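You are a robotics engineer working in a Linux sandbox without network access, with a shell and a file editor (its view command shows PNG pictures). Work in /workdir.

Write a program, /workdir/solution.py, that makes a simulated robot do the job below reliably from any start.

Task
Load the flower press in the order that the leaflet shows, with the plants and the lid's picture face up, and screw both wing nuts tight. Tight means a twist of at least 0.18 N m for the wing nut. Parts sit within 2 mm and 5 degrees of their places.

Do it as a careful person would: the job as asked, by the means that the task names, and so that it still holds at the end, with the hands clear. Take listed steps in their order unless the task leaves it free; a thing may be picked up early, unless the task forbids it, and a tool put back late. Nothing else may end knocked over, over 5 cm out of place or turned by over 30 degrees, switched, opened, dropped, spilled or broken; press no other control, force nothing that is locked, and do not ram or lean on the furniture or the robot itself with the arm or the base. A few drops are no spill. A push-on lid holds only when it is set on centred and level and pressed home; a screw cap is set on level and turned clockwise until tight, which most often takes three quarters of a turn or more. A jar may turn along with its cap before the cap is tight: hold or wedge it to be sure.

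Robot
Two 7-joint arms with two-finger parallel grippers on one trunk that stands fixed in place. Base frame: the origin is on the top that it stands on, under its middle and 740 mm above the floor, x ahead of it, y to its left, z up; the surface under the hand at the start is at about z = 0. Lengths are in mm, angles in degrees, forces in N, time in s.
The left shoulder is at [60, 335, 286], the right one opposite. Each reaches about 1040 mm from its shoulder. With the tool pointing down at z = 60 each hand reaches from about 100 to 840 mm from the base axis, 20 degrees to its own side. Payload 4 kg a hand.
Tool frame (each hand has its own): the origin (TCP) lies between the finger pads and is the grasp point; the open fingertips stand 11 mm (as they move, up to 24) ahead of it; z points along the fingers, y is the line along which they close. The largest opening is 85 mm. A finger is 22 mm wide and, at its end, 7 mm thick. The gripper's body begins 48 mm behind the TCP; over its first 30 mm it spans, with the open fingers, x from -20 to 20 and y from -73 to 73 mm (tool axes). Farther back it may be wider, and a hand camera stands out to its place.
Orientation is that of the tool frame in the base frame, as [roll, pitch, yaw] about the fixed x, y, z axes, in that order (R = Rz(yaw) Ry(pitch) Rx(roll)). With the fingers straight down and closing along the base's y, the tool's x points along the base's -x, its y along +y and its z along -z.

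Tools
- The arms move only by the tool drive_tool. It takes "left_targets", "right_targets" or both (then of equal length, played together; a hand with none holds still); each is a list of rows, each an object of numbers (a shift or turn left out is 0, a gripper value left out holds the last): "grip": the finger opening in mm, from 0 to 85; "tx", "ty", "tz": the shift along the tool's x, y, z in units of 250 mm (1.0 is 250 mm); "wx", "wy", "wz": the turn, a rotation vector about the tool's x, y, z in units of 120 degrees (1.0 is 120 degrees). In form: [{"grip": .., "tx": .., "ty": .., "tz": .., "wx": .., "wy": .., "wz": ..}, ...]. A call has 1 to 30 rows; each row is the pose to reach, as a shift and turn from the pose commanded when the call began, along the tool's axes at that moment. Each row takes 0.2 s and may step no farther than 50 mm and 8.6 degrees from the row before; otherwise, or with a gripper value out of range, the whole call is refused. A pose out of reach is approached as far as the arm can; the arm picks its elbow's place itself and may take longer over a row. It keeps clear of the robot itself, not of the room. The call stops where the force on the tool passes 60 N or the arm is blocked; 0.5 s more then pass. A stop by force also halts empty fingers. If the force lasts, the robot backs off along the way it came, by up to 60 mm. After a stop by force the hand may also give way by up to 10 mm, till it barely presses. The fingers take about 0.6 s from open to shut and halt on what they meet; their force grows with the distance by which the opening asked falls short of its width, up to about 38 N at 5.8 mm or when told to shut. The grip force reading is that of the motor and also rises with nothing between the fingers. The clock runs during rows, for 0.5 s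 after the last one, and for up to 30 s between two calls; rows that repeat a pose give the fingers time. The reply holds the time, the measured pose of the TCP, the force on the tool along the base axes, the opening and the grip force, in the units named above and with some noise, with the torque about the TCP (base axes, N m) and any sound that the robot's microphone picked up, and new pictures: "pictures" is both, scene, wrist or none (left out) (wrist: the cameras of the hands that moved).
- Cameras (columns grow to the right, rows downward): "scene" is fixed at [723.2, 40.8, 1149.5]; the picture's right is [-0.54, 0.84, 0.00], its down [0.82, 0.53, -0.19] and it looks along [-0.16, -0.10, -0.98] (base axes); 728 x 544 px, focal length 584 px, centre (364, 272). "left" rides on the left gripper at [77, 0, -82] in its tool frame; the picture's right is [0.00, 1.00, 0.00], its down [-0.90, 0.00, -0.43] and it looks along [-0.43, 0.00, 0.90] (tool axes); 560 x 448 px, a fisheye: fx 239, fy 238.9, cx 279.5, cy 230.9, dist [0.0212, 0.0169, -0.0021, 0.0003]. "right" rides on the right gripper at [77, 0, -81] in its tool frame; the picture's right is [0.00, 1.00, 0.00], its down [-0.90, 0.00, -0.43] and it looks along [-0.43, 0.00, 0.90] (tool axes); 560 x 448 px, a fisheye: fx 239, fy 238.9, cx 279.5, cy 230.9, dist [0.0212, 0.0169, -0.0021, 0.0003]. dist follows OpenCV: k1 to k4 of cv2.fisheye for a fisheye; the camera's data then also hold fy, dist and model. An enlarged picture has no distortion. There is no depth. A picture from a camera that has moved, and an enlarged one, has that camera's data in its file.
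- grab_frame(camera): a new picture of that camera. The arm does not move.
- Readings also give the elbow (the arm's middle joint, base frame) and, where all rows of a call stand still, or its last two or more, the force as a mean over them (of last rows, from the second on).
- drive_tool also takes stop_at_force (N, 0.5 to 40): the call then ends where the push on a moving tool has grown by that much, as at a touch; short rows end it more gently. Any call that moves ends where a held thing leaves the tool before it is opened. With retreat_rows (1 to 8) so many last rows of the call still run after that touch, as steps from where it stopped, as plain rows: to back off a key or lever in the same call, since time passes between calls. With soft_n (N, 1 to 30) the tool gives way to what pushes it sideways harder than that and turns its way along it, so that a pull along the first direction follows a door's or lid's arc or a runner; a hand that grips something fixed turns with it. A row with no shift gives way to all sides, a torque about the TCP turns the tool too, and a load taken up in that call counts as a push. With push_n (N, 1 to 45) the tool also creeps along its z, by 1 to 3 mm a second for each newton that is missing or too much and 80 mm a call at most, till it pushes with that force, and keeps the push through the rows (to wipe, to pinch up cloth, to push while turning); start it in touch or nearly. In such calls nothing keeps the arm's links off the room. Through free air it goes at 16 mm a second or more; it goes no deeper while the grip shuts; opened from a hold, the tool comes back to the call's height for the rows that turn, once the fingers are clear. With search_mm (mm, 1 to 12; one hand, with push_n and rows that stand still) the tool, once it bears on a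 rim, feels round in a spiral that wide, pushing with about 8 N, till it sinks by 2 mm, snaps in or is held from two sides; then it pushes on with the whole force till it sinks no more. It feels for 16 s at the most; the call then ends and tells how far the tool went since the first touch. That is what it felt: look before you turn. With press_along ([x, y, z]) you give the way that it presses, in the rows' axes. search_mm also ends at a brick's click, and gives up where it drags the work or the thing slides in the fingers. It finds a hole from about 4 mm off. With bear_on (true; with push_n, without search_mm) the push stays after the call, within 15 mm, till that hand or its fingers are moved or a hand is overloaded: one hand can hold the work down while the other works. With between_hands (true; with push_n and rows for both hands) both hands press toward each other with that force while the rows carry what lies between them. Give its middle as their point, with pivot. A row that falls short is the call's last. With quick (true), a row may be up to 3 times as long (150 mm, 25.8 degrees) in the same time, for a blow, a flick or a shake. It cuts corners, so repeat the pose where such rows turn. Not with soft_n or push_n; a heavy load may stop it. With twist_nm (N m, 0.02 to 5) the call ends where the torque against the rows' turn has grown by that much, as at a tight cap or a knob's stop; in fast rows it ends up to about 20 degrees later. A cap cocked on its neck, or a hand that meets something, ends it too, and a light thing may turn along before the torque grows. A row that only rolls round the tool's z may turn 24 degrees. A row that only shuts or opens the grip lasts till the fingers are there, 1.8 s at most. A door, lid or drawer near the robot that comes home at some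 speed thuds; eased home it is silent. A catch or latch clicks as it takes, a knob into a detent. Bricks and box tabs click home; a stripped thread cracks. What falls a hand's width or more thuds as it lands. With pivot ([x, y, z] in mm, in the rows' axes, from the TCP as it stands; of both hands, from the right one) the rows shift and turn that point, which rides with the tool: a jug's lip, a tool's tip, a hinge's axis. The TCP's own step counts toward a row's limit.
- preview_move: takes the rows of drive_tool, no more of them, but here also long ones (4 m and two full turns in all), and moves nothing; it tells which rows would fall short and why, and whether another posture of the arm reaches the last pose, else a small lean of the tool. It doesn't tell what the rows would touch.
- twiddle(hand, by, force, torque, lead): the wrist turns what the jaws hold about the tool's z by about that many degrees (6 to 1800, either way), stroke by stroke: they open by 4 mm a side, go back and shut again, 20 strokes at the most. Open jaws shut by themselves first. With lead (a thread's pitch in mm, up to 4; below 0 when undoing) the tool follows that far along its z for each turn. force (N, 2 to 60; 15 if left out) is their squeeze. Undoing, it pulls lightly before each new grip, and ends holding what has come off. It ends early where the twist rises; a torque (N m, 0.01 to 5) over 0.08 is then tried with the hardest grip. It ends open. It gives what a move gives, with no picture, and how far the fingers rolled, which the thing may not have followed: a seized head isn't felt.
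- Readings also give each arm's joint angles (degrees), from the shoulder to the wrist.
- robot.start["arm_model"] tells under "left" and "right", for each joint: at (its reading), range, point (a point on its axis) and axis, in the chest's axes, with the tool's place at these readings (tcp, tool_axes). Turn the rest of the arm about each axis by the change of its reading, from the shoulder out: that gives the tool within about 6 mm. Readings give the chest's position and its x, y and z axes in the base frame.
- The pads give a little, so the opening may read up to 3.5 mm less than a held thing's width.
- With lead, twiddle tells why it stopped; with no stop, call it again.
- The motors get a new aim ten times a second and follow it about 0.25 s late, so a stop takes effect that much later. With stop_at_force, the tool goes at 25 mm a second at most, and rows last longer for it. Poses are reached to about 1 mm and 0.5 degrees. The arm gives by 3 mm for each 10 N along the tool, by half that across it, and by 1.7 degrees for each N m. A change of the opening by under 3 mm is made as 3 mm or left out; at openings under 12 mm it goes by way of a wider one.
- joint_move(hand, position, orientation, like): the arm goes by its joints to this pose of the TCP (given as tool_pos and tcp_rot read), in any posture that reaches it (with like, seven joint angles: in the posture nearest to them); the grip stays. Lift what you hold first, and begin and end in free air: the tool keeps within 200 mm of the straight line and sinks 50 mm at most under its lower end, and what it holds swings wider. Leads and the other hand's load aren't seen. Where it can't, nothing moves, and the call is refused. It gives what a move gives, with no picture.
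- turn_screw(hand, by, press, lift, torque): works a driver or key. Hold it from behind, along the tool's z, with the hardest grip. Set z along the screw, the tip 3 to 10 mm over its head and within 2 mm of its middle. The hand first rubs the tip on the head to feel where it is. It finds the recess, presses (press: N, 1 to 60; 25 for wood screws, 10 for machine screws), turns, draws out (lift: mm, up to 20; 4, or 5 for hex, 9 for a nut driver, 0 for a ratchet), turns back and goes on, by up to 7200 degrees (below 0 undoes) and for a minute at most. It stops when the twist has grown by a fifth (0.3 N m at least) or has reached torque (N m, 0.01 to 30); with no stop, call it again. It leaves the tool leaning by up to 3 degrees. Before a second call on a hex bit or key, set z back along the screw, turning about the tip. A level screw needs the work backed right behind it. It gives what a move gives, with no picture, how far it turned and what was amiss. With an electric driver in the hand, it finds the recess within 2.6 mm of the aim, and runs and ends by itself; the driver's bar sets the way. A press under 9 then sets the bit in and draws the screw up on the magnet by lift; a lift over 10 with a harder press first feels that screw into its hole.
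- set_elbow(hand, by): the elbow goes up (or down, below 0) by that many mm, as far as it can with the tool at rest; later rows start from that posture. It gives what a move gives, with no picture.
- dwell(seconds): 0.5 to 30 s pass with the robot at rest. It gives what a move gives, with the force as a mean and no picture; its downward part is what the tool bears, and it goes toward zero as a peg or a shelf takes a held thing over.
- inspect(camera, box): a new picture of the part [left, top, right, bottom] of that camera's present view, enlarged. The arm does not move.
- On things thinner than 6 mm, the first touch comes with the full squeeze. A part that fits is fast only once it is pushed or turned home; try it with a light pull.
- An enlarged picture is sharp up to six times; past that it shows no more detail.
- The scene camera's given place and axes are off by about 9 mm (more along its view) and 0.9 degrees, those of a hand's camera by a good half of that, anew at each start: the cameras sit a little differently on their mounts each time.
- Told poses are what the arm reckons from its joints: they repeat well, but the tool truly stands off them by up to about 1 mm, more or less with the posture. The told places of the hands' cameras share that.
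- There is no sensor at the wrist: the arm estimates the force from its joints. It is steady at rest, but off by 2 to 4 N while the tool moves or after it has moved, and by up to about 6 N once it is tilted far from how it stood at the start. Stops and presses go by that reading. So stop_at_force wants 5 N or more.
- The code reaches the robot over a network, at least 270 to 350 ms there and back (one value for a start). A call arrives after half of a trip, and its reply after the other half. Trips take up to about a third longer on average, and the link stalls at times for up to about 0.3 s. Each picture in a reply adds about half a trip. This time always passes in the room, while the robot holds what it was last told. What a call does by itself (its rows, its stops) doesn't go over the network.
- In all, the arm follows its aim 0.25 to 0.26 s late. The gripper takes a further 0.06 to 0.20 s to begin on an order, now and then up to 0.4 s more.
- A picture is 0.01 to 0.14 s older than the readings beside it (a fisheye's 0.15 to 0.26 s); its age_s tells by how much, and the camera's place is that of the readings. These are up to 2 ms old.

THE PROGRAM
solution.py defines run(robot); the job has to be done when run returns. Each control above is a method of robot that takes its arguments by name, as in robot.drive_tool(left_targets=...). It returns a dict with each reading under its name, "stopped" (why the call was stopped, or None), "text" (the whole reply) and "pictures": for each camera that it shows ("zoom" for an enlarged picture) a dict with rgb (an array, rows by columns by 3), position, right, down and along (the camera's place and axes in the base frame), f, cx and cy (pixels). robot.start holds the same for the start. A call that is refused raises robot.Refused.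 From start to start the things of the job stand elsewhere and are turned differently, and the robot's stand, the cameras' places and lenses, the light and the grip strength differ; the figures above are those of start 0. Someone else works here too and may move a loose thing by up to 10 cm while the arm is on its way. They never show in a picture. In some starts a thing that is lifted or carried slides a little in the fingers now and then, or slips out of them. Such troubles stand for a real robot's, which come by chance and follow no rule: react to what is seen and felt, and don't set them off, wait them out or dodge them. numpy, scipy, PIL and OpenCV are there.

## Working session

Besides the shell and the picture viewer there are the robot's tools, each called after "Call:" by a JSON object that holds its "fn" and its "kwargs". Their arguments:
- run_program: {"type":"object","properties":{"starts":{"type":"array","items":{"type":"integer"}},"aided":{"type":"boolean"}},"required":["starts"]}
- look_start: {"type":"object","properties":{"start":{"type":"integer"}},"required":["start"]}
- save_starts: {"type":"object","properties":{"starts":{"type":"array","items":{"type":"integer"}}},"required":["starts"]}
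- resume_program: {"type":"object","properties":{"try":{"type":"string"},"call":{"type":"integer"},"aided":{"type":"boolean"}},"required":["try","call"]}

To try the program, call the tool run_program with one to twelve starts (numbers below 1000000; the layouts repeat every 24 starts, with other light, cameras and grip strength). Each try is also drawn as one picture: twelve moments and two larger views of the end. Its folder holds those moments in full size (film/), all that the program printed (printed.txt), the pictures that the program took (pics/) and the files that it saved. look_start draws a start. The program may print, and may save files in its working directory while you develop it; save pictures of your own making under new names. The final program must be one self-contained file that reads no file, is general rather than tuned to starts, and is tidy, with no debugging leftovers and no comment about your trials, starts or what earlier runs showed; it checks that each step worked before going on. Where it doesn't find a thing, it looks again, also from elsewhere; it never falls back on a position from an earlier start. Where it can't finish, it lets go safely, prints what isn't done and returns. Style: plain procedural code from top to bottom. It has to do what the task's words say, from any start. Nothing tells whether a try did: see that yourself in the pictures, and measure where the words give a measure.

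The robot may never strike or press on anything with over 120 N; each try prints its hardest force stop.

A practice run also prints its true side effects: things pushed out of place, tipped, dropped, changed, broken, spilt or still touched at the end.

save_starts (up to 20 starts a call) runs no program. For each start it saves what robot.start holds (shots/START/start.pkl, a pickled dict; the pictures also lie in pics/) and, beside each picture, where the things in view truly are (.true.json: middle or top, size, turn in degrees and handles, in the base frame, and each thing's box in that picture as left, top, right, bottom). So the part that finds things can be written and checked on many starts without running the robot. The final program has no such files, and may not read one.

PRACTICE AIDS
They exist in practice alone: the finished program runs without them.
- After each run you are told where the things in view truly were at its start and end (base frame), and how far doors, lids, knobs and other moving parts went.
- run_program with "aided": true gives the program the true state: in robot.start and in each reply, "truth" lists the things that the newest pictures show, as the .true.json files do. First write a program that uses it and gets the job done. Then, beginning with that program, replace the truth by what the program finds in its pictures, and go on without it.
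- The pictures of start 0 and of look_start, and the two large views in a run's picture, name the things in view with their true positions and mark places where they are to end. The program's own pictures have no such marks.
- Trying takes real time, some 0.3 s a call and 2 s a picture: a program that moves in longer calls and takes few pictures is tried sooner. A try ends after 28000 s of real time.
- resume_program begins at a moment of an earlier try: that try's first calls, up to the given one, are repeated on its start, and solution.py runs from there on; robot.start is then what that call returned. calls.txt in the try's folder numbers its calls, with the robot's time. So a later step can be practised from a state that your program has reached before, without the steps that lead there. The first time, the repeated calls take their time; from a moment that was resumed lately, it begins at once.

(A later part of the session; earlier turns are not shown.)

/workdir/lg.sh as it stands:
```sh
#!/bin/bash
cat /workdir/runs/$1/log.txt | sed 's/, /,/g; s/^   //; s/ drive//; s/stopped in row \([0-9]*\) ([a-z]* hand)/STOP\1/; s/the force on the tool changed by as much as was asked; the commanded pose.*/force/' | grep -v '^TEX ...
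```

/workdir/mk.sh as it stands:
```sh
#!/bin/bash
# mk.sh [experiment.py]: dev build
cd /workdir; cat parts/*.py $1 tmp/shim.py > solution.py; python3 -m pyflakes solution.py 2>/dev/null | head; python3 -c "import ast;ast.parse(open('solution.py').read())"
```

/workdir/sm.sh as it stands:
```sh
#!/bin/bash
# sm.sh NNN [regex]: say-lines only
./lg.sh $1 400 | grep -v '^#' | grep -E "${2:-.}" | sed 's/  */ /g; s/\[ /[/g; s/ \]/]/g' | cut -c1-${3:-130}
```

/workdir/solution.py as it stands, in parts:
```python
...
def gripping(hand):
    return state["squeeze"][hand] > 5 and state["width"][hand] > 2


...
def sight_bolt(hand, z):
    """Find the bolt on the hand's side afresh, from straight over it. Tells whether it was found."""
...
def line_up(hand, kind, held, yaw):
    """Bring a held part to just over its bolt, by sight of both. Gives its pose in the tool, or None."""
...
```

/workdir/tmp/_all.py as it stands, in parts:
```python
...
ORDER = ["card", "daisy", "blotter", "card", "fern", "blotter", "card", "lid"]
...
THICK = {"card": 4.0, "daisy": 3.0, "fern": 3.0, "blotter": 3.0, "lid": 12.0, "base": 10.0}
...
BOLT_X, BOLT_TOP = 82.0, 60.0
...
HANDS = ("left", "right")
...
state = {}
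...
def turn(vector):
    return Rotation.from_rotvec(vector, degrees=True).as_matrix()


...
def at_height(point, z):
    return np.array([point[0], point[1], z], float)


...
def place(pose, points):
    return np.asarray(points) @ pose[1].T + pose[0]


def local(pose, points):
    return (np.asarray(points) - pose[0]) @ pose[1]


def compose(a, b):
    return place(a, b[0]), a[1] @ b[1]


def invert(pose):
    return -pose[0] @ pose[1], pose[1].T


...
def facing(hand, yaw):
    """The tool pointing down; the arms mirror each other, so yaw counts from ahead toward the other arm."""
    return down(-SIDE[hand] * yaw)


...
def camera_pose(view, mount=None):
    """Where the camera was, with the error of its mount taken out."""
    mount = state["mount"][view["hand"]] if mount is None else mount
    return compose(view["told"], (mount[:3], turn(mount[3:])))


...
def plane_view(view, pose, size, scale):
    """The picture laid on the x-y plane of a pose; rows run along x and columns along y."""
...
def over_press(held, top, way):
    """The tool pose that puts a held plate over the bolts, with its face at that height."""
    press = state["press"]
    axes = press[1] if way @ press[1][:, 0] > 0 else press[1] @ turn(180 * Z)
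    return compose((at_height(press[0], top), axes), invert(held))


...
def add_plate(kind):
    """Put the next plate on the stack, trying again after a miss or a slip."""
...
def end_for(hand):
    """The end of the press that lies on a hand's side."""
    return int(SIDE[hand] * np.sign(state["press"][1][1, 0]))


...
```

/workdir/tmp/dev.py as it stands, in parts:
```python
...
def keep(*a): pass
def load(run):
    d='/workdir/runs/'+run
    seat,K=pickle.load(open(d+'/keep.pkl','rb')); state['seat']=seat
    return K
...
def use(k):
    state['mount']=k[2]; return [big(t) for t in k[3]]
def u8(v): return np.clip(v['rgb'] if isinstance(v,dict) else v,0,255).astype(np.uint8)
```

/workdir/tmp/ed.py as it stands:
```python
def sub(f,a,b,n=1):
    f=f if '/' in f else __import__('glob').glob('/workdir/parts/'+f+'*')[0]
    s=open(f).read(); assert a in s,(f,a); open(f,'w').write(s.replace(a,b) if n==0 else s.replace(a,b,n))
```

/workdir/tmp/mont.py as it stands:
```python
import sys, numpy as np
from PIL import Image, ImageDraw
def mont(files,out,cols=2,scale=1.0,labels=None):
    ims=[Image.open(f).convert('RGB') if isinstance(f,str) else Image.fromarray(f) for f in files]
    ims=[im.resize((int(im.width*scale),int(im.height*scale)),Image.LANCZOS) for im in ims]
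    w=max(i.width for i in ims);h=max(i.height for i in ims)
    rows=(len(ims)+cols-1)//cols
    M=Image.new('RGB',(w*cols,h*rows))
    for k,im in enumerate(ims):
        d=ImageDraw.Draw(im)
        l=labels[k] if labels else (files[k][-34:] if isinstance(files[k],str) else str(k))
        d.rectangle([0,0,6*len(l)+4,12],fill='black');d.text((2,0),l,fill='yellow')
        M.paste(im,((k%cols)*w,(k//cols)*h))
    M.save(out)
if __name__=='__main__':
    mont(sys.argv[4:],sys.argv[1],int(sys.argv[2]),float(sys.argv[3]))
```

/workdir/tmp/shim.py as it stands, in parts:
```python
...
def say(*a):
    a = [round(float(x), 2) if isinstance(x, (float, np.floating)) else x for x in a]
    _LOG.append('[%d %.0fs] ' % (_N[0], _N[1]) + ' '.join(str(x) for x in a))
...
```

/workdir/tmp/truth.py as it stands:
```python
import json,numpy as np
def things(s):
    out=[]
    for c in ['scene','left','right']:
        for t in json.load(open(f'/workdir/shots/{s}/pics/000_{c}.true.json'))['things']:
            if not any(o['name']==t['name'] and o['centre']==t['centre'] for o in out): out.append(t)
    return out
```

View /workdir/tmp/m.png

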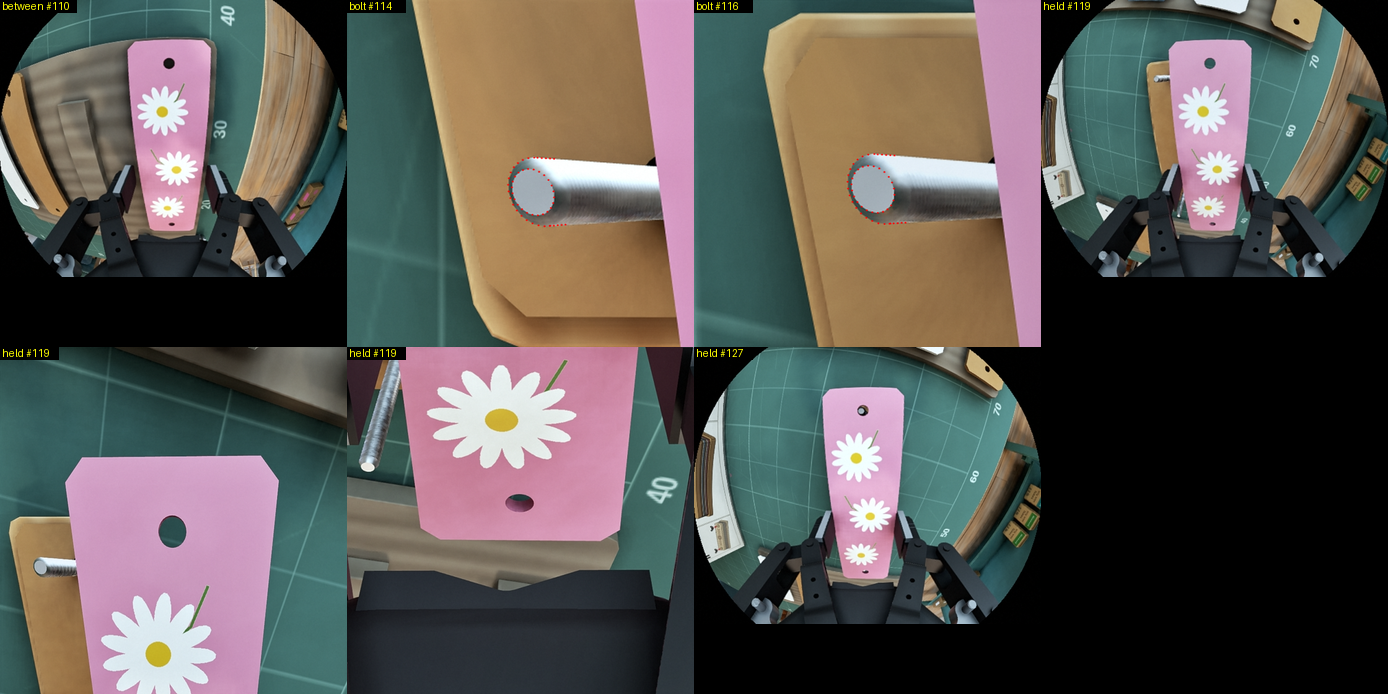

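```bash
cd /workdir/tmp && cat > k9.py <<'E'
from dev import *
import re
ims=[];lab=[]
for run in sys.argv[1:]:
    K=load(run)
    log=open('/workdir/runs/'+run+'/log.txt').read()
    ent=[(int(m[1]),m[2]) for m in re.finditer(r'^\[(\d+) \d+s\] entered (\w+)',log,re.M)]
    for n,res in ent[:8]+ent[-4:]:
        k=[k for k in K if k[0]=='held' and k[1]==n][0]
        vs,pose=use(k)
        row=[]
        e=np.sign(local(pose,camera_pose(vs[0])[0])[0])
        for end in (e,-e):
            rgb,_,_=plane_view(vs[0],(place(pose,end*82*X),pose[1]),(18,18),7)
            row.append(u8(rgb))
        ims.append(np.hstack(row)); lab.append(f'{run[-2:]} {n} {res}')
mont(ims,'/workdir/tmp/m.png',6,1.0,lab)
E
python3 k9.py 029_start18 029_start7; cd ..; ./sm.sh 029_start7 "entered|ends|held" 100 | head -30;  ./sm.sh 029_start18 "entered|seated" 60 | awk '{print $3,$4}' | uniq -c | tr '\n' ';'
```

```text
[68 105s] held card [7.41 -0.29 13.18] [-0.06 -0.01 -0.29] 1.0
[76 117s] held card [7.6 -0.46 13.22] [0.5 -3.85 0.05] 0.9
[76 117s] entered True
[76 117s] ends [46.2 58.64]
[84 125s] held card [7.55 -0.21 13.26] [0.49 -4.03 0.03] 0.98
[92 137s] held card [7.92 -0.52 13.] [0.27 -6.52 0.23] 0.96
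[92 137s] entered False
[100 144s] held card [7.65 -0.19 13.26] [0.53 -6.41 0.15] 1.0
[107 155s] held card [8.1 -0.52 13.08] [0.23 -10.05 0.32] 0.99
[107 155s] entered True
[107 155s] ends [46.68 57.12]
[115 163s] held card [7.82 -0.23 13.29] [0.35 -10.04 0.3] 0.98
[120 171s] held card [8.25 -0.48 12.99] [0.45 -12.68 0.41] 0.93
[120 171s] entered True
[120 171s] ends [48.35 56.3]
[128 179s] held card [7.92 -0.2 13.41] [0.25 -12.55 0.31] 1.0
[136 191s] held card [8.43 -0.51 12.89] [0.34 -15.92 0.42] 0.95
[136 191s] entered True
[136 191s] ends [48.19 59.13]
[169 241s] held card [7.59 -0.2 13.66] [1.75 -0.23 0.01] 1.0
[177 253s] held card [7.89 -0.43 14.21] [2.7 -4.81 0.28] 0.94
[177 253s] entered True
[177 253s] ends [45.97 59.42]
[185 260s] held card [7.76 -0.1 14.08] [3.25 -5.14 0.26] 0.96
[193 272s] held card [7.95 -0.46 14.09] [2.6 -4.85 0.34] 0.97
[193 272s] entered False
[201 280s] held card [7.77 -0.12 14.05] [3.04 -4.87 0.31] 0.96
[209 292s] held card [8.12 -0.36 14.02] [3.57 -9.68 0.75] 0.95
[209 292s] entered True
[209 292s] ends [46.12 59.73]
      1 entered False;      1 entered True;      1 seated card;     27 entered False;      1 entered True;      2 entered False;      2 entered True;      1 entered False;      1 entered True;      1 seated daisy;      3 entered False;      1 entered True;      1 entered False;      1 entered True;      2 entered False;      1 entered True;      3 entered False;      1 entered True;      1 seated blotter;      1 entered True;      1 seated card;      1 entered True;      1 seated fern;      1 entered True;      1 seated blotter;      1 entered True;      1 seated card;      1 entered True;      1 seated lid;
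```

View /workdir/tmp/m.png

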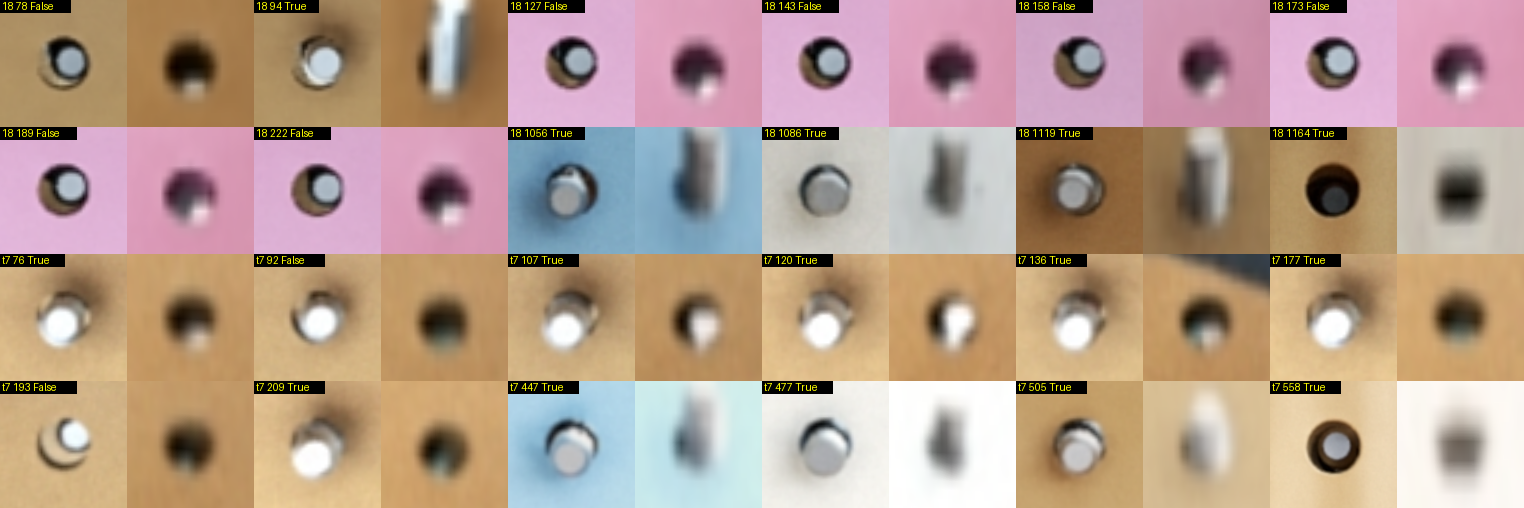

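```bash
cd /workdir && cat > tmp/p4.py <<'E'
import sys; sys.path.insert(0,'/workdir/tmp')
from ed import sub
sub('10','''# Twists in N m''','''# Shifts along and across the press and turns, tried one after another when a plate doesn't go over the bolts.
OFFSETS = [(0, 0, 0), (0, 0.8, 0), (0, -0.8, 0), (0, 0.4, -0.35), (0, -0.4, 0.35), (0.7, 0, 0), (-0.7, 0, 0),
           (0, 0.4, 0.35), (0, -0.4, -0.35), (0, 1.4, 0), (0, -1.4, 0), (0, 0, 0.6), (0, 0, -0.6)]

# Twists in N m''')
sub('70','''def over_press(held, top, way):
    """The tool pose that puts a held plate over the bolts, with its face at that height."""
    press = state["press"]
    axes = press[1] if way @ press[1][:, 0] > 0 else press[1] @ turn(180 * Z)
    return compose((at_height(press[0], top), axes), invert(held))
''','''def over_press(hand, held, top):
    """The tool pose that puts a held plate over the bolts, with its face at that height."""
    along, across, spin = OFFSETS[state["refusals"][hand] % len(OFFSETS)]
    axes = state["press"][1] @ turn(180 * (end_for(hand) > 0) * Z)
    goal = compose((at_height(state["press"][0], top), axes), ([along, across, 0], turn(spin * Z)))
    return compose(goal, invert(held))
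''')
sub('70','''    way = facing(hand, 90)[:, 0] * np.sign(held[1][0, 0])
''','')
sub('70','over_press(held, BOLT_TOP + THICK[kind] + 14, way)','over_press(hand, held, BOLT_TOP + THICK[kind] + 14)')
sub('70','over_press(held, BOLT_TOP + THICK[kind] + 3, way)','over_press(hand, held, BOLT_TOP + THICK[kind] + 3)')
sub('70','''        held = now or held
''','''        held = now or held
        state["refusals"][hand] += 1
''')
sub('90','''    state["shifted"] = np.zeros(3)
''','''    state.update(shifted=np.zeros(3), refusals={hand: 0 for hand in HANDS})
''')
E
python3 tmp/p4.py; ./sm.sh 029_start18 "entered|seated|ends|held" 100 | awk '/seated card/{n++} n==1' | grep -B2 -A2 "entered True" | head -40; for r in runs/02[3-8]_*; do n=$(grep -c "entered" $r/log.txt); m=$(grep -c "seated" $r/log.txt); [ $((n-m)) -gt 0 ] && echo -n "$r $((n-m)); "; done
```

```text
[621 854s] held daisy [7.26 -0.64 14.14] [-0.47 -1.1 0.07] 0.98
[629 867s] held daisy [7.61 -0.78 13.74] [-0.2 -6.44 0.34] 0.94
[629 867s] entered True
[629 867s] ends [45.34 60.32]
[637 874s] held daisy [7.44 -0.55 13.88] [-0.72 -6.49 0.26] 1.0
--
[685 948s] held daisy [8.42 -0.63 13.15] [-0.84 -0.2 0.12] 1.0
[690 957s] held daisy [8.76 -0.91 13.2] [-1. -5.51 0.29] 0.93
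[690 957s] entered True
[690 957s] ends [44.56 61.17]
[698 965s] held daisy [8.55 -0.55 13.35] [-0.26 -5.52 0.27] 1.0
[702 973s] held daisy [8.86 -0.83 13.23] [-0.51 -10.52 0.45] 0.94
[702 973s] entered True
[702 973s] ends [44.83 60.03]
[710 980s] held daisy [8.76 -0.48 13.12] [-0.27 -10.75 0.4] 1.0
--
[723 996s] held daisy [8.68 -0.51 13.3] [-0.26 -10.88 0.41] 1.0
[731 1008s] held daisy [8.9 -0.88 13.24] [-0.93 -10.78 0.44] 0.94
[731 1008s] entered True
[731 1008s] ends [52.32 51.7]
[735 1014s] seated daisy daisy
--
[802 1098s] held blotter [8.09 -0.53 14.64] [0.79 -1.98 0.15] 0.98
[810 1111s] held blotter [8.39 -0.73 14.82] [2.31 -6.86 0.58] 0.94
[810 1111s] entered True
[810 1111s] ends [44.57 58.75]
[818 1119s] held blotter [8.2 -0.43 15.07] [2.25 -6.83 0.51] 1.0
--
[856 1180s] held blotter [8.52 -0.52 14.33] [0.55 -0.48 0.22] 0.96
[864 1192s] held blotter [8.86 -0.85 14.85] [1.48 -6.84 0.38] 0.96
[864 1192s] entered True
[864 1192s] ends [43.14 60.39]
[872 1200s] held blotter [8.76 -0.53 15.01] [2.28 -7.02 0.35] 1.0
--
[897 1230s] held blotter [8.77 -0.48 15.17] [2.61 -8.2 0.43] 1.0
[901 1237s] held blotter [8.94 -0.77 14.98] [2.82 -13.46 0.68] 0.93
[901 1237s] entered True
[901 1237s] ends [45.15 60.99]
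[909 1245s] held blotter [8.89 -0.32 15.22] [3.1 -13.79 0.61] 0.62
--
runs/023_start0 1; runs/023_start14 5; runs/023_start16 1; runs/024_start18 16; runs/024_start7 2; runs/025_start7 10; runs/026_start16 1; runs/026_start7 3; runs/028_start16 4; runs/028_start7 2; 
```

```bash
cd /workdir && for s in 16 8 5 6 22; do echo "== $s"; ./sm.sh 029_start$s "MISSED|wings|pinch|part (nut|washer)|DONE|left the tool|reached|FAILED|check" 105 | grep -B4 -A1 "MISSED" | head -14; done; ./sm.sh 029_start7 "washer|DONE" 105 | awk '/DONE washer left/{n=1} n' | head -20
```

```text
== 16
[533 864s] part nut [464.52 -326.59 16.58] 83.44 -22.73 0.57
[533 864s] wings (33.3,) 0.0 102.38 [0. 0. 16.4]
[536 879s] check nut [-0.02 -0.12 -0.07] 0.55
[538 883s] reached [0.36 0.72 -6.53]
[539 884s] MISSED 9.9 33.3
[549 896s] part nut [457.08 -331.28 16.15] 84.74 -21.51 0.57
[549 896s] wings (33.3,) 0.0 144.38 [0. 0. 16.4]
[552 912s] check nut [0.2 -0.19 -0.17] 0.63
[557 919s] reached [-0.65 0.16 -6.91]
[558 920s] MISSED 0.0 33.3
[568 933s] part nut [462.48 -323.06 2.78] 90.68 86.77 0.2
== 8
[366 536s] part nut [431.96 415.94 14.69] 114.25 -0.32 0.65
[366 536s] wings (33.3,) 16.0 111.11 [4. -0. 22.9]
[369 550s] check nut [0.36 0.22 -0.12] 0.64
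[372 555s] reached [0.14 -0.64 1.59]
[373 557s] MISSED 12.4 33.3
[383 570s] part nut [427.53 421.77 19.55] 30.99 29.8 0.39
== 5
[563 935s] part nut [567.49 -425.95 13.6] 97.42 43.32 0.53
[563 935s] pinch (np.float64(20.53335466406268),) 0.0 80.0 [0.09 6.33 21.13]
[566 949s] check nut [-0.02 -0.23 -0.02] 0.46
[569 954s] reached [-0.38 0.41 1.34]
[570 956s] MISSED 0.0 20.53
[580 968s] part nut [568.71 -437.05 6.34] 89.27 16.97 0.62
== 6
[514 886s] part nut [496.81 -474.24 14.72] 89.23 -14.02 0.64
[514 886s] wings (33.3,) 0.0 -166.08 [0. 0. 17.9]
[519 910s] check nut [0.13 0.92 0.01] 0.61
[523 917s] reached [-0.32 -0.32 -3.08]
[524 918s] MISSED 14.8 33.3
[538 944s] part nut [488.61 -472.14 13.26] 136.78 -20.44 0.58
== 22
[441 619s] part nut [465.95 49.42 55.26] 113.9 -0.17 0.67
[441 619s] wings (33.3,) 16.0 52.75 [4. 0. 23.4]
[444 634s] check nut [0.03 -0.45 -0.04] 0.64
[447 640s] reached [0.27 -0.44 1.96]
[450 644s] MISSED 0.0 33.3
[460 656s] part nut [466.84 50.23 52.3] 153.99 25.03 0.26
--
[597 999s] part nut [452.71 -450.44 6.26] 90.03 -0.01 0.69
[597 999s] wings (33.3,) 16.0 20.47 [10. 0. 17.9]
[600 1015s] check nut [5.09 2.22 -0.02] 0.12
[604 1021s] reached [0.11 0.62 -0.01]
[605 1023s] MISSED 0.0 33.3
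[615 1036s] part nut [461.23 -446.83 14.66] 66.95 66.6 0.18
[603 831s] DONE washer left
[607 838s] try washer [468. -369. 12.] 0.3
[608 838s] try washer [544. -372. 12.] 0.79
[616 850s] part washer [543.8 -371.36 18.88] 0.45 -0.44 0.75
[619 857s] check washer [-0.15 -0.06 -0.02] 0.76
[631 875s] inhand washer [-0.74 0.4 22.42] [-0.84 0.41 -0.01] [0.13 -0.03 -1.33] 0.71
[640 886s] inhand washer [-0.03 0.39 22.43] [0.71 -0.01 0.01] [-0.1 -0.08 -0.43] 0.71
[640 886s] washer foot [0.04 0.58 -2.23]
[645 893s] inhand washer [-1.03 0.23 22.42] [-1. -0.16 -0.01] [0.03 -0.05 -1.7] 0.72
[654 904s] inhand washer [-0.83 0.27 22.42] [0.19 0.04 0.] [0.08 -0.04 -0.62] 0.68
[654 904s] washer foot [-0.56 -0.06 -7.62]
[659 910s] washer on [-0.44 -0.24 -2.14] 2.12 0.7
[659 910s] DONE washer right
[780 1213s] DONE nut left
[902 1526s] DONE nut right
```

```bash
cd /workdir
for r in runs/02[349]_*; do echo -n "$(basename $r) $(grep 'washer foot' $r/log.txt | sed 's/[][]/ /g' | awk '$NF>-3.5' | wc -l)/$(grep -c 'washer foot' $r/log.txt); "; done; echo; sed -n '636,642p' runs/026_start7/calls.txt | cut -c1-160
python3 - <<'E'
import pickle
seat,K=pickle.load(open('/workdir/runs/026_start7/keep.pkl','rb'))
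m=K[-1][2]
open('/workdir/tmp/e10.py','w').write('''
_begin = begin
def begin(robot):
    class R:
        def __getattr__(s, n): return getattr(robot, n)
    r = R(); r.start = dict(robot.start, pictures={h: robot.grab_frame(camera=h)["pictures"][h] for h in HANDS})
    _begin(r)
def do_job(todo):
    state["mount"] = {"left": np.array(%r), "right": np.array(%r)}
    state["press"] = (np.array([445.0, 73.5, 14.0]), turn(109 * Z)); state["stack"] = ORDER[:-1]; state["busy"] = "left"
    say("RESULT", add_plate("lid"))
''' % (m['left'].tolist(), m['right'].tolist()))
E
./mk.sh tmp/e10.py
```

```text
023_start0 0/2; 023_start11 0/2; 023_start12 0/2; 023_start13 0/2; 023_start14 0/2; 023_start15 0/2; 023_start16 0/2; 023_start2 0/2; 023_start3 0/2; 023_start5 0/2; 023_start6 0/0; 023_start9 0/2; 024_start10 0/0; 024_start16 0/0; 024_start17 0/2; 024_start18 0/2; 024_start19 0/2; 024_start20 0/2; 024_start21 0/2; 024_start22 1/3; 024_start23 0/0; 024_start25 0/0; 024_start4 0/2; 024_start7 0/2; 029_start12 0/2; 029_start13 3/5; 029_start16 0/2; 029_start18 0/2; 029_start22 0/2; 029_start23 0/2; 029_start5 0/2; 029_start6 0/2; 029_start7 1/3; 029_start8 0/2; 
636 1019.2 s drive_tool
637 1021.1 s drive_tool
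638 1021.4 s grab_frame
639 1022.9 s drive_tool
640 1024.7 s drive_tool
641 1026.3 s drive_tool
642 1026.7 s grab_frame
```

Call:
{"fn": "resume_program", "kwargs": {"try": "026_start7", "call": 640}}

```text
start 7: the program ran to its end; ended at 1110 s after 50 calls; force stops 0; side effects: none; picture: runs/030_start7/film.png
truly, at the start (base frame, mm): flower press base middle [442.0, 71.0, 30.0], turned 108.0 degrees; corrugated card middle [422.0, -234.0, 20.0], turned 88.0 degrees; daisy sheet middle [586.0, -240.0, 20.0], turned 88.0 degrees; blotter middle [340.0, -232.0, 20.0], turned 88.0 degrees; corrugated card middle [578.0, 313.0, 20.0], turned 90.0 degrees; fern sheet middle [414.0, 313.0, 20.0], turned 90.0 degrees; blotter middle [496.0, 313.0, 20.0], turned 90.0 degrees; corrugated card middle [504.0, -237.0, 20.0], turned 88.0 degrees; press lid middle [253.0, 366.0, 17.0], turned -19.0 degrees; brass washer middle [544.0, -372.0, 20.0], turned 88.0 degrees; brass washer middle [540.0, 446.0, 20.0], turned 90.0 degrees; wing nut middle [469.0, -369.0, 19.0], turned 178.0 degrees; wing nut middle [387.0, 458.0, 15.0], turned -147.0 degrees; fern sheet board middle [455.0, 340.0, 11.0], turned 90.0 degrees; flower press leaflet middle [170.0, 32.0, 133.0], turned 90.0 degrees; daisy sheet board middle [462.0, -263.0, 11.0], turned 88.0 degrees
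truly, at the end (base frame, mm): flower press base middle [445.0, 73.0, 30.0], turned 109.0 degrees; corrugated card middle [445.0, 74.0, 16.0], turned 109.0 degrees; daisy sheet middle [445.0, 74.0, 19.0], turned 109.0 degrees; blotter middle [445.0, 74.0, 22.0], turned 109.0 degrees; corrugated card middle [444.0, 74.0, 35.0], turned 109.0 degrees; fern sheet middle [445.0, 74.0, 29.0], turned 109.0 degrees; blotter middle [445.0, 74.0, 32.0], turned 109.0 degrees; corrugated card middle [445.0, 74.0, 26.0], turned 109.0 degrees; press lid middle [444.0, 72.0, 43.0], turned -71.0 degrees; brass washer middle [544.0, -372.0, 20.0], turned 88.0 degrees; brass washer middle [540.0, 447.0, 20.0], turned 90.0 degrees; wing nut middle [469.0, -369.0, 19.0], turned 178.0 degrees; wing nut middle [387.0, 459.0, 15.0], turned -147.0 degrees; fern sheet board middle [455.0, 341.0, 11.0], turned 90.0 degrees; daisy sheet board middle [462.0, -263.0, 11.0], turned 88.0 degrees
Not done: card, daisy, blotter, card, fern, blotter, card, lid, left washer, right washer, left nut, right nut, last check of the left nut.
```

```bash
cd /workdir && ./sm.sh 030_start7 . 130 | grep -v "bolt\|spacing" | head -24; ./sm.sh 029_start13 "washer|bolt" 110 | awk '/part washer/{n=1} n' | head -44
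```

```text
[18 1056s] plate lid [167.15 415.95 14.82] 162.23 3.19
[22 1068s] close lid [163.88 416.25 10.53] 162.22 0.75 1.0
[22 1068s] grasp [216.11 399.39 23.62] 17.66 23.46 60.0
[26 1075s] between 11.45 [2.02 -0.51 1.58] 1.0
[35 1086s] held lid [-44.27 0.11 32.68] [-0.6 23.4 -0.41] 1.0
[43 1099s] held lid [-43.93 -0.17 31.56] [0.66 22.72 -0.28] 0.94
[43 1099s] entered True
[43 1099s] ends [51.92 53.85]
[47 1104s] seated lid lid
[49 1104s] RESULT True
[50 1110s] END ['card','daisy','blotter','card','fern','blotter','card','lid','left washer','right washer','left nut','right nut',
[329 448s] part washer [584.96 427.52 18.37] 2.19 -2.12 0.78
[332 454s] check washer [0.35 0.17 -0.02] 0.79
[339 466s] bolt [0.53 -0. 0.] 0.62
[341 468s] inhand washer [-0.11 0.27 22.64] [-0.7 0.22 -0.01] [0.24 0.13 1.15] 0.81
[342 468s] bolt [0.31 -0.17 0.] 0.68
[350 479s] inhand washer [0.11 -0.17 22.64] [0.22 -0.44 0.] [0.11 -0.06 -2.93] 0.78
[350 479s] washer foot [0.62 -0.08 -2.32]
[353 483s] bolt [0.36 -0. 0.] 0.63
[355 485s] inhand washer [-0.02 -0.04 22.64] [-0.13 0.14 0.] [0.2 0.02 -2.25] 0.83
[356 485s] bolt [0.08 0. 0.] 0.67
[361 492s] inhand washer [0.32 -0.06 22.65] [0.34 -0.03 0.] [0.12 -0.05 1.84] 0.78
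[361 492s] washer foot [-0.11 -0.39 -2.54]
[364 496s] bolt [-0.27 0. 0.] 0.63
[366 499s] inhand washer [0.23 0.07 22.65] [-0.09 0.14 0.] [0.16 -0.06 0.69] 0.82
[367 499s] bolt [0.46 -0.34 0.] 0.67
[371 504s] inhand washer [0.35 -0.05 22.65] [0.12 -0.12 0.] [0.05 -0.07 -1.36] 0.79
[371 504s] washer foot [0.33 0.42 -3.04]
[374 508s] bolt [0.09 -0.32 0.] 0.62
[376 511s] inhand washer [-0.28 0.03 22.64] [-0.64 0.08 -0.01] [0.11 -0.05 -0.22] 0.81
[377 511s] bolt [0.23 0.27 0.] 0.67
[385 522s] inhand washer [0.23 -0.14 22.65] [0.51 -0.17 0.] [0.02 -0.08 -0.97] 0.72
[385 522s] washer foot [0.15 -0.24 -6.43]
[389 526s] bolt [0.3 0. 0.] 0.74
[390 526s] washer on [-0.03 0.05 -2.32] 4.21 0.7
[390 526s] DONE washer left
[394 533s] try washer [531. -405. 12.] 0.39
[395 533s] try washer [590. -399. 12.] 0.76
[403 545s] part washer [588.47 -397.57 19.58] 0.31 -0.14 0.74
[406 552s] check washer [-0.03 -0.29 -0.01] 0.75
[413 563s] bolt [-0.44 0.48 -0.] 0.61
[415 566s] inhand washer [0.84 -0.33 22.03] [-0.08 -0.31 0.] [0.05 0. -2.62] 0.71
[416 566s] bolt [0.22 -0. 0.] 0.69
[423 575s] inhand washer [1.03 -0.5 22.03] [0.19 -0.17 0.] [-0.13 0.03 -1.88] 0.68
[423 575s] washer foot [-0.17 0.49 -6.13]
[427 580s] bolt [0.07 -0.09 0.] 0.73
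[428 580s] washer on [0.21 -0.07 -1.78] 2.87 0.71
[428 580s] DONE washer right
[453 629s] bolt [0.53 -0.24 0.] 0.63
[475 680s] bolt [0.71 0.16 0.] 0.6
[487 699s] bolt [0.76 -1.41 0.] 0.5
[502 728s] on bolt [0.82 -0.96 -1.2] 41.85 0.22 0.58
[544 857s] on bolt [1.99 -0.82 -6.47] 157.35 0.31 0.64
[573 919s] bolt [-0.62 -0.32 0.] 0.62
[606 988s] bolt [-2.25 -4.04 0.] 0.62
```

```bash
cd /workdir && python3 - <<'E'
import sys; sys.path.insert(0,'/workdir/tmp')
from ed import sub
sub('70','if abs(held[0][0]) > 45:','if abs(local(seen, grasp[0])[0]) > 42:')
E
./mk.sh tmp/e10.py
```

```text
(no output)
```

Call:
{"fn": "resume_program", "kwargs": {"try": "026_start7", "call": 640}}

```text
start 7: the program ran to its end; ended at 1129 s after 63 calls; force stops 0; side effects: none; picture: runs/031_start7/film.png
truly, at the start (base frame, mm): flower press base middle [442.0, 71.0, 30.0], turned 108.0 degrees; corrugated card middle [422.0, -234.0, 20.0], turned 88.0 degrees; daisy sheet middle [586.0, -240.0, 20.0], turned 88.0 degrees; blotter middle [340.0, -232.0, 20.0], turned 88.0 degrees; corrugated card middle [578.0, 313.0, 20.0], turned 90.0 degrees; fern sheet middle [414.0, 313.0, 20.0], turned 90.0 degrees; blotter middle [496.0, 313.0, 20.0], turned 90.0 degrees; corrugated card middle [504.0, -237.0, 20.0], turned 88.0 degrees; press lid middle [253.0, 366.0, 17.0], turned -19.0 degrees; brass washer middle [544.0, -372.0, 20.0], turned 88.0 degrees; brass washer middle [540.0, 446.0, 20.0], turned 90.0 degrees; wing nut middle [469.0, -369.0, 19.0], turned 178.0 degrees; wing nut middle [387.0, 458.0, 15.0], turned -147.0 degrees; fern sheet board middle [455.0, 340.0, 11.0], turned 90.0 degrees; flower press leaflet middle [170.0, 32.0, 133.0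], turned 90.0 degrees; daisy sheet board middle [462.0, -263.0, 11.0], turned 88.0 degrees
truly, at the end (base frame, mm): flower press base middle [445.0, 73.0, 30.0], turned 109.0 degrees; corrugated card middle [445.0, 74.0, 16.0], turned 109.0 degrees; daisy sheet middle [445.0, 74.0, 19.0], turned 109.0 degrees; blotter middle [445.0, 74.0, 22.0], turned 109.0 degrees; corrugated card middle [444.0, 74.0, 35.0], turned 109.0 degrees; fern sheet middle [444.0, 74.0, 29.0], turned 109.0 degrees; blotter middle [445.0, 74.0, 32.0], turned 109.0 degrees; corrugated card middle [444.0, 73.0, 26.0], turned 109.0 degrees; press lid middle [444.0, 73.0, 43.0], turned -70.0 degrees; brass washer middle [544.0, -372.0, 20.0], turned 88.0 degrees; brass washer middle [540.0, 447.0, 20.0], turned 90.0 degrees; wing nut middle [469.0, -369.0, 19.0], turned 178.0 degrees; wing nut middle [387.0, 459.0, 15.0], turned -147.0 degrees; fern sheet board middle [455.0, 341.0, 11.0], turned 90.0 degrees; daisy sheet board middle [462.0, -263.0, 11.0], turned 88.0 degrees
Not done: card, daisy, blotter, card, fern, blotter, card, lid, left washer, right washer, left nut, right nut, last check of the left nut.
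```

```bash
cd /workdir && ./sm.sh 031_start7 "close|grasp|between|RESULT" 110; python3 - <<'E'
import sys; sys.path.insert(0,'/workdir/tmp')
from ed import sub
sub('76','def line_up(hand, kind, held, yaw):','def line_up(hand, kind, held, yaw, offset=0.0):')
sub('76','''    state["tip"] = tip
''','''    state["tip"] = tip + offset
''')
sub('76','''    for _ in range(4):
        if not gripping(hand) or not sight_bolt(hand, 100):
            return False
        lined = line_up(hand, "washer", held, 90)
''','''    for offset in (0.0, 0.7 * Y, -0.7 * Y, 0.7 * X, -0.7 * X):
        if not gripping(hand) or not sight_bolt(hand, 100):
            return False
        lined = line_up(hand, "washer", held, 90, offset)
''')
E
./mk.sh; cp solution.py tmp/sol_032.py
```

```text
[22 1068s] close lid [164.19 416.22 10.6] 162.22 0.82 1.0
[22 1068s] grasp [216.41 399.35 23.72] 17.65 23.44 60.0
[26 1075s] between 11.46 [1.75 -0.62 1.56] 1.0
[34 1088s] close lid [254.06 391.68 23.07] 162.54 6.36 1.0
[37 1091s] close lid [253.67 392.32 22.45] 162.52 6.56 1.0
[37 1091s] grasp [252.32 392.72 34.62] 17.45 11.44 60.0
[41 1098s] between 10.5 [-0.1 -0.11 0.32] 1.0
[62 1124s] RESULT True
```

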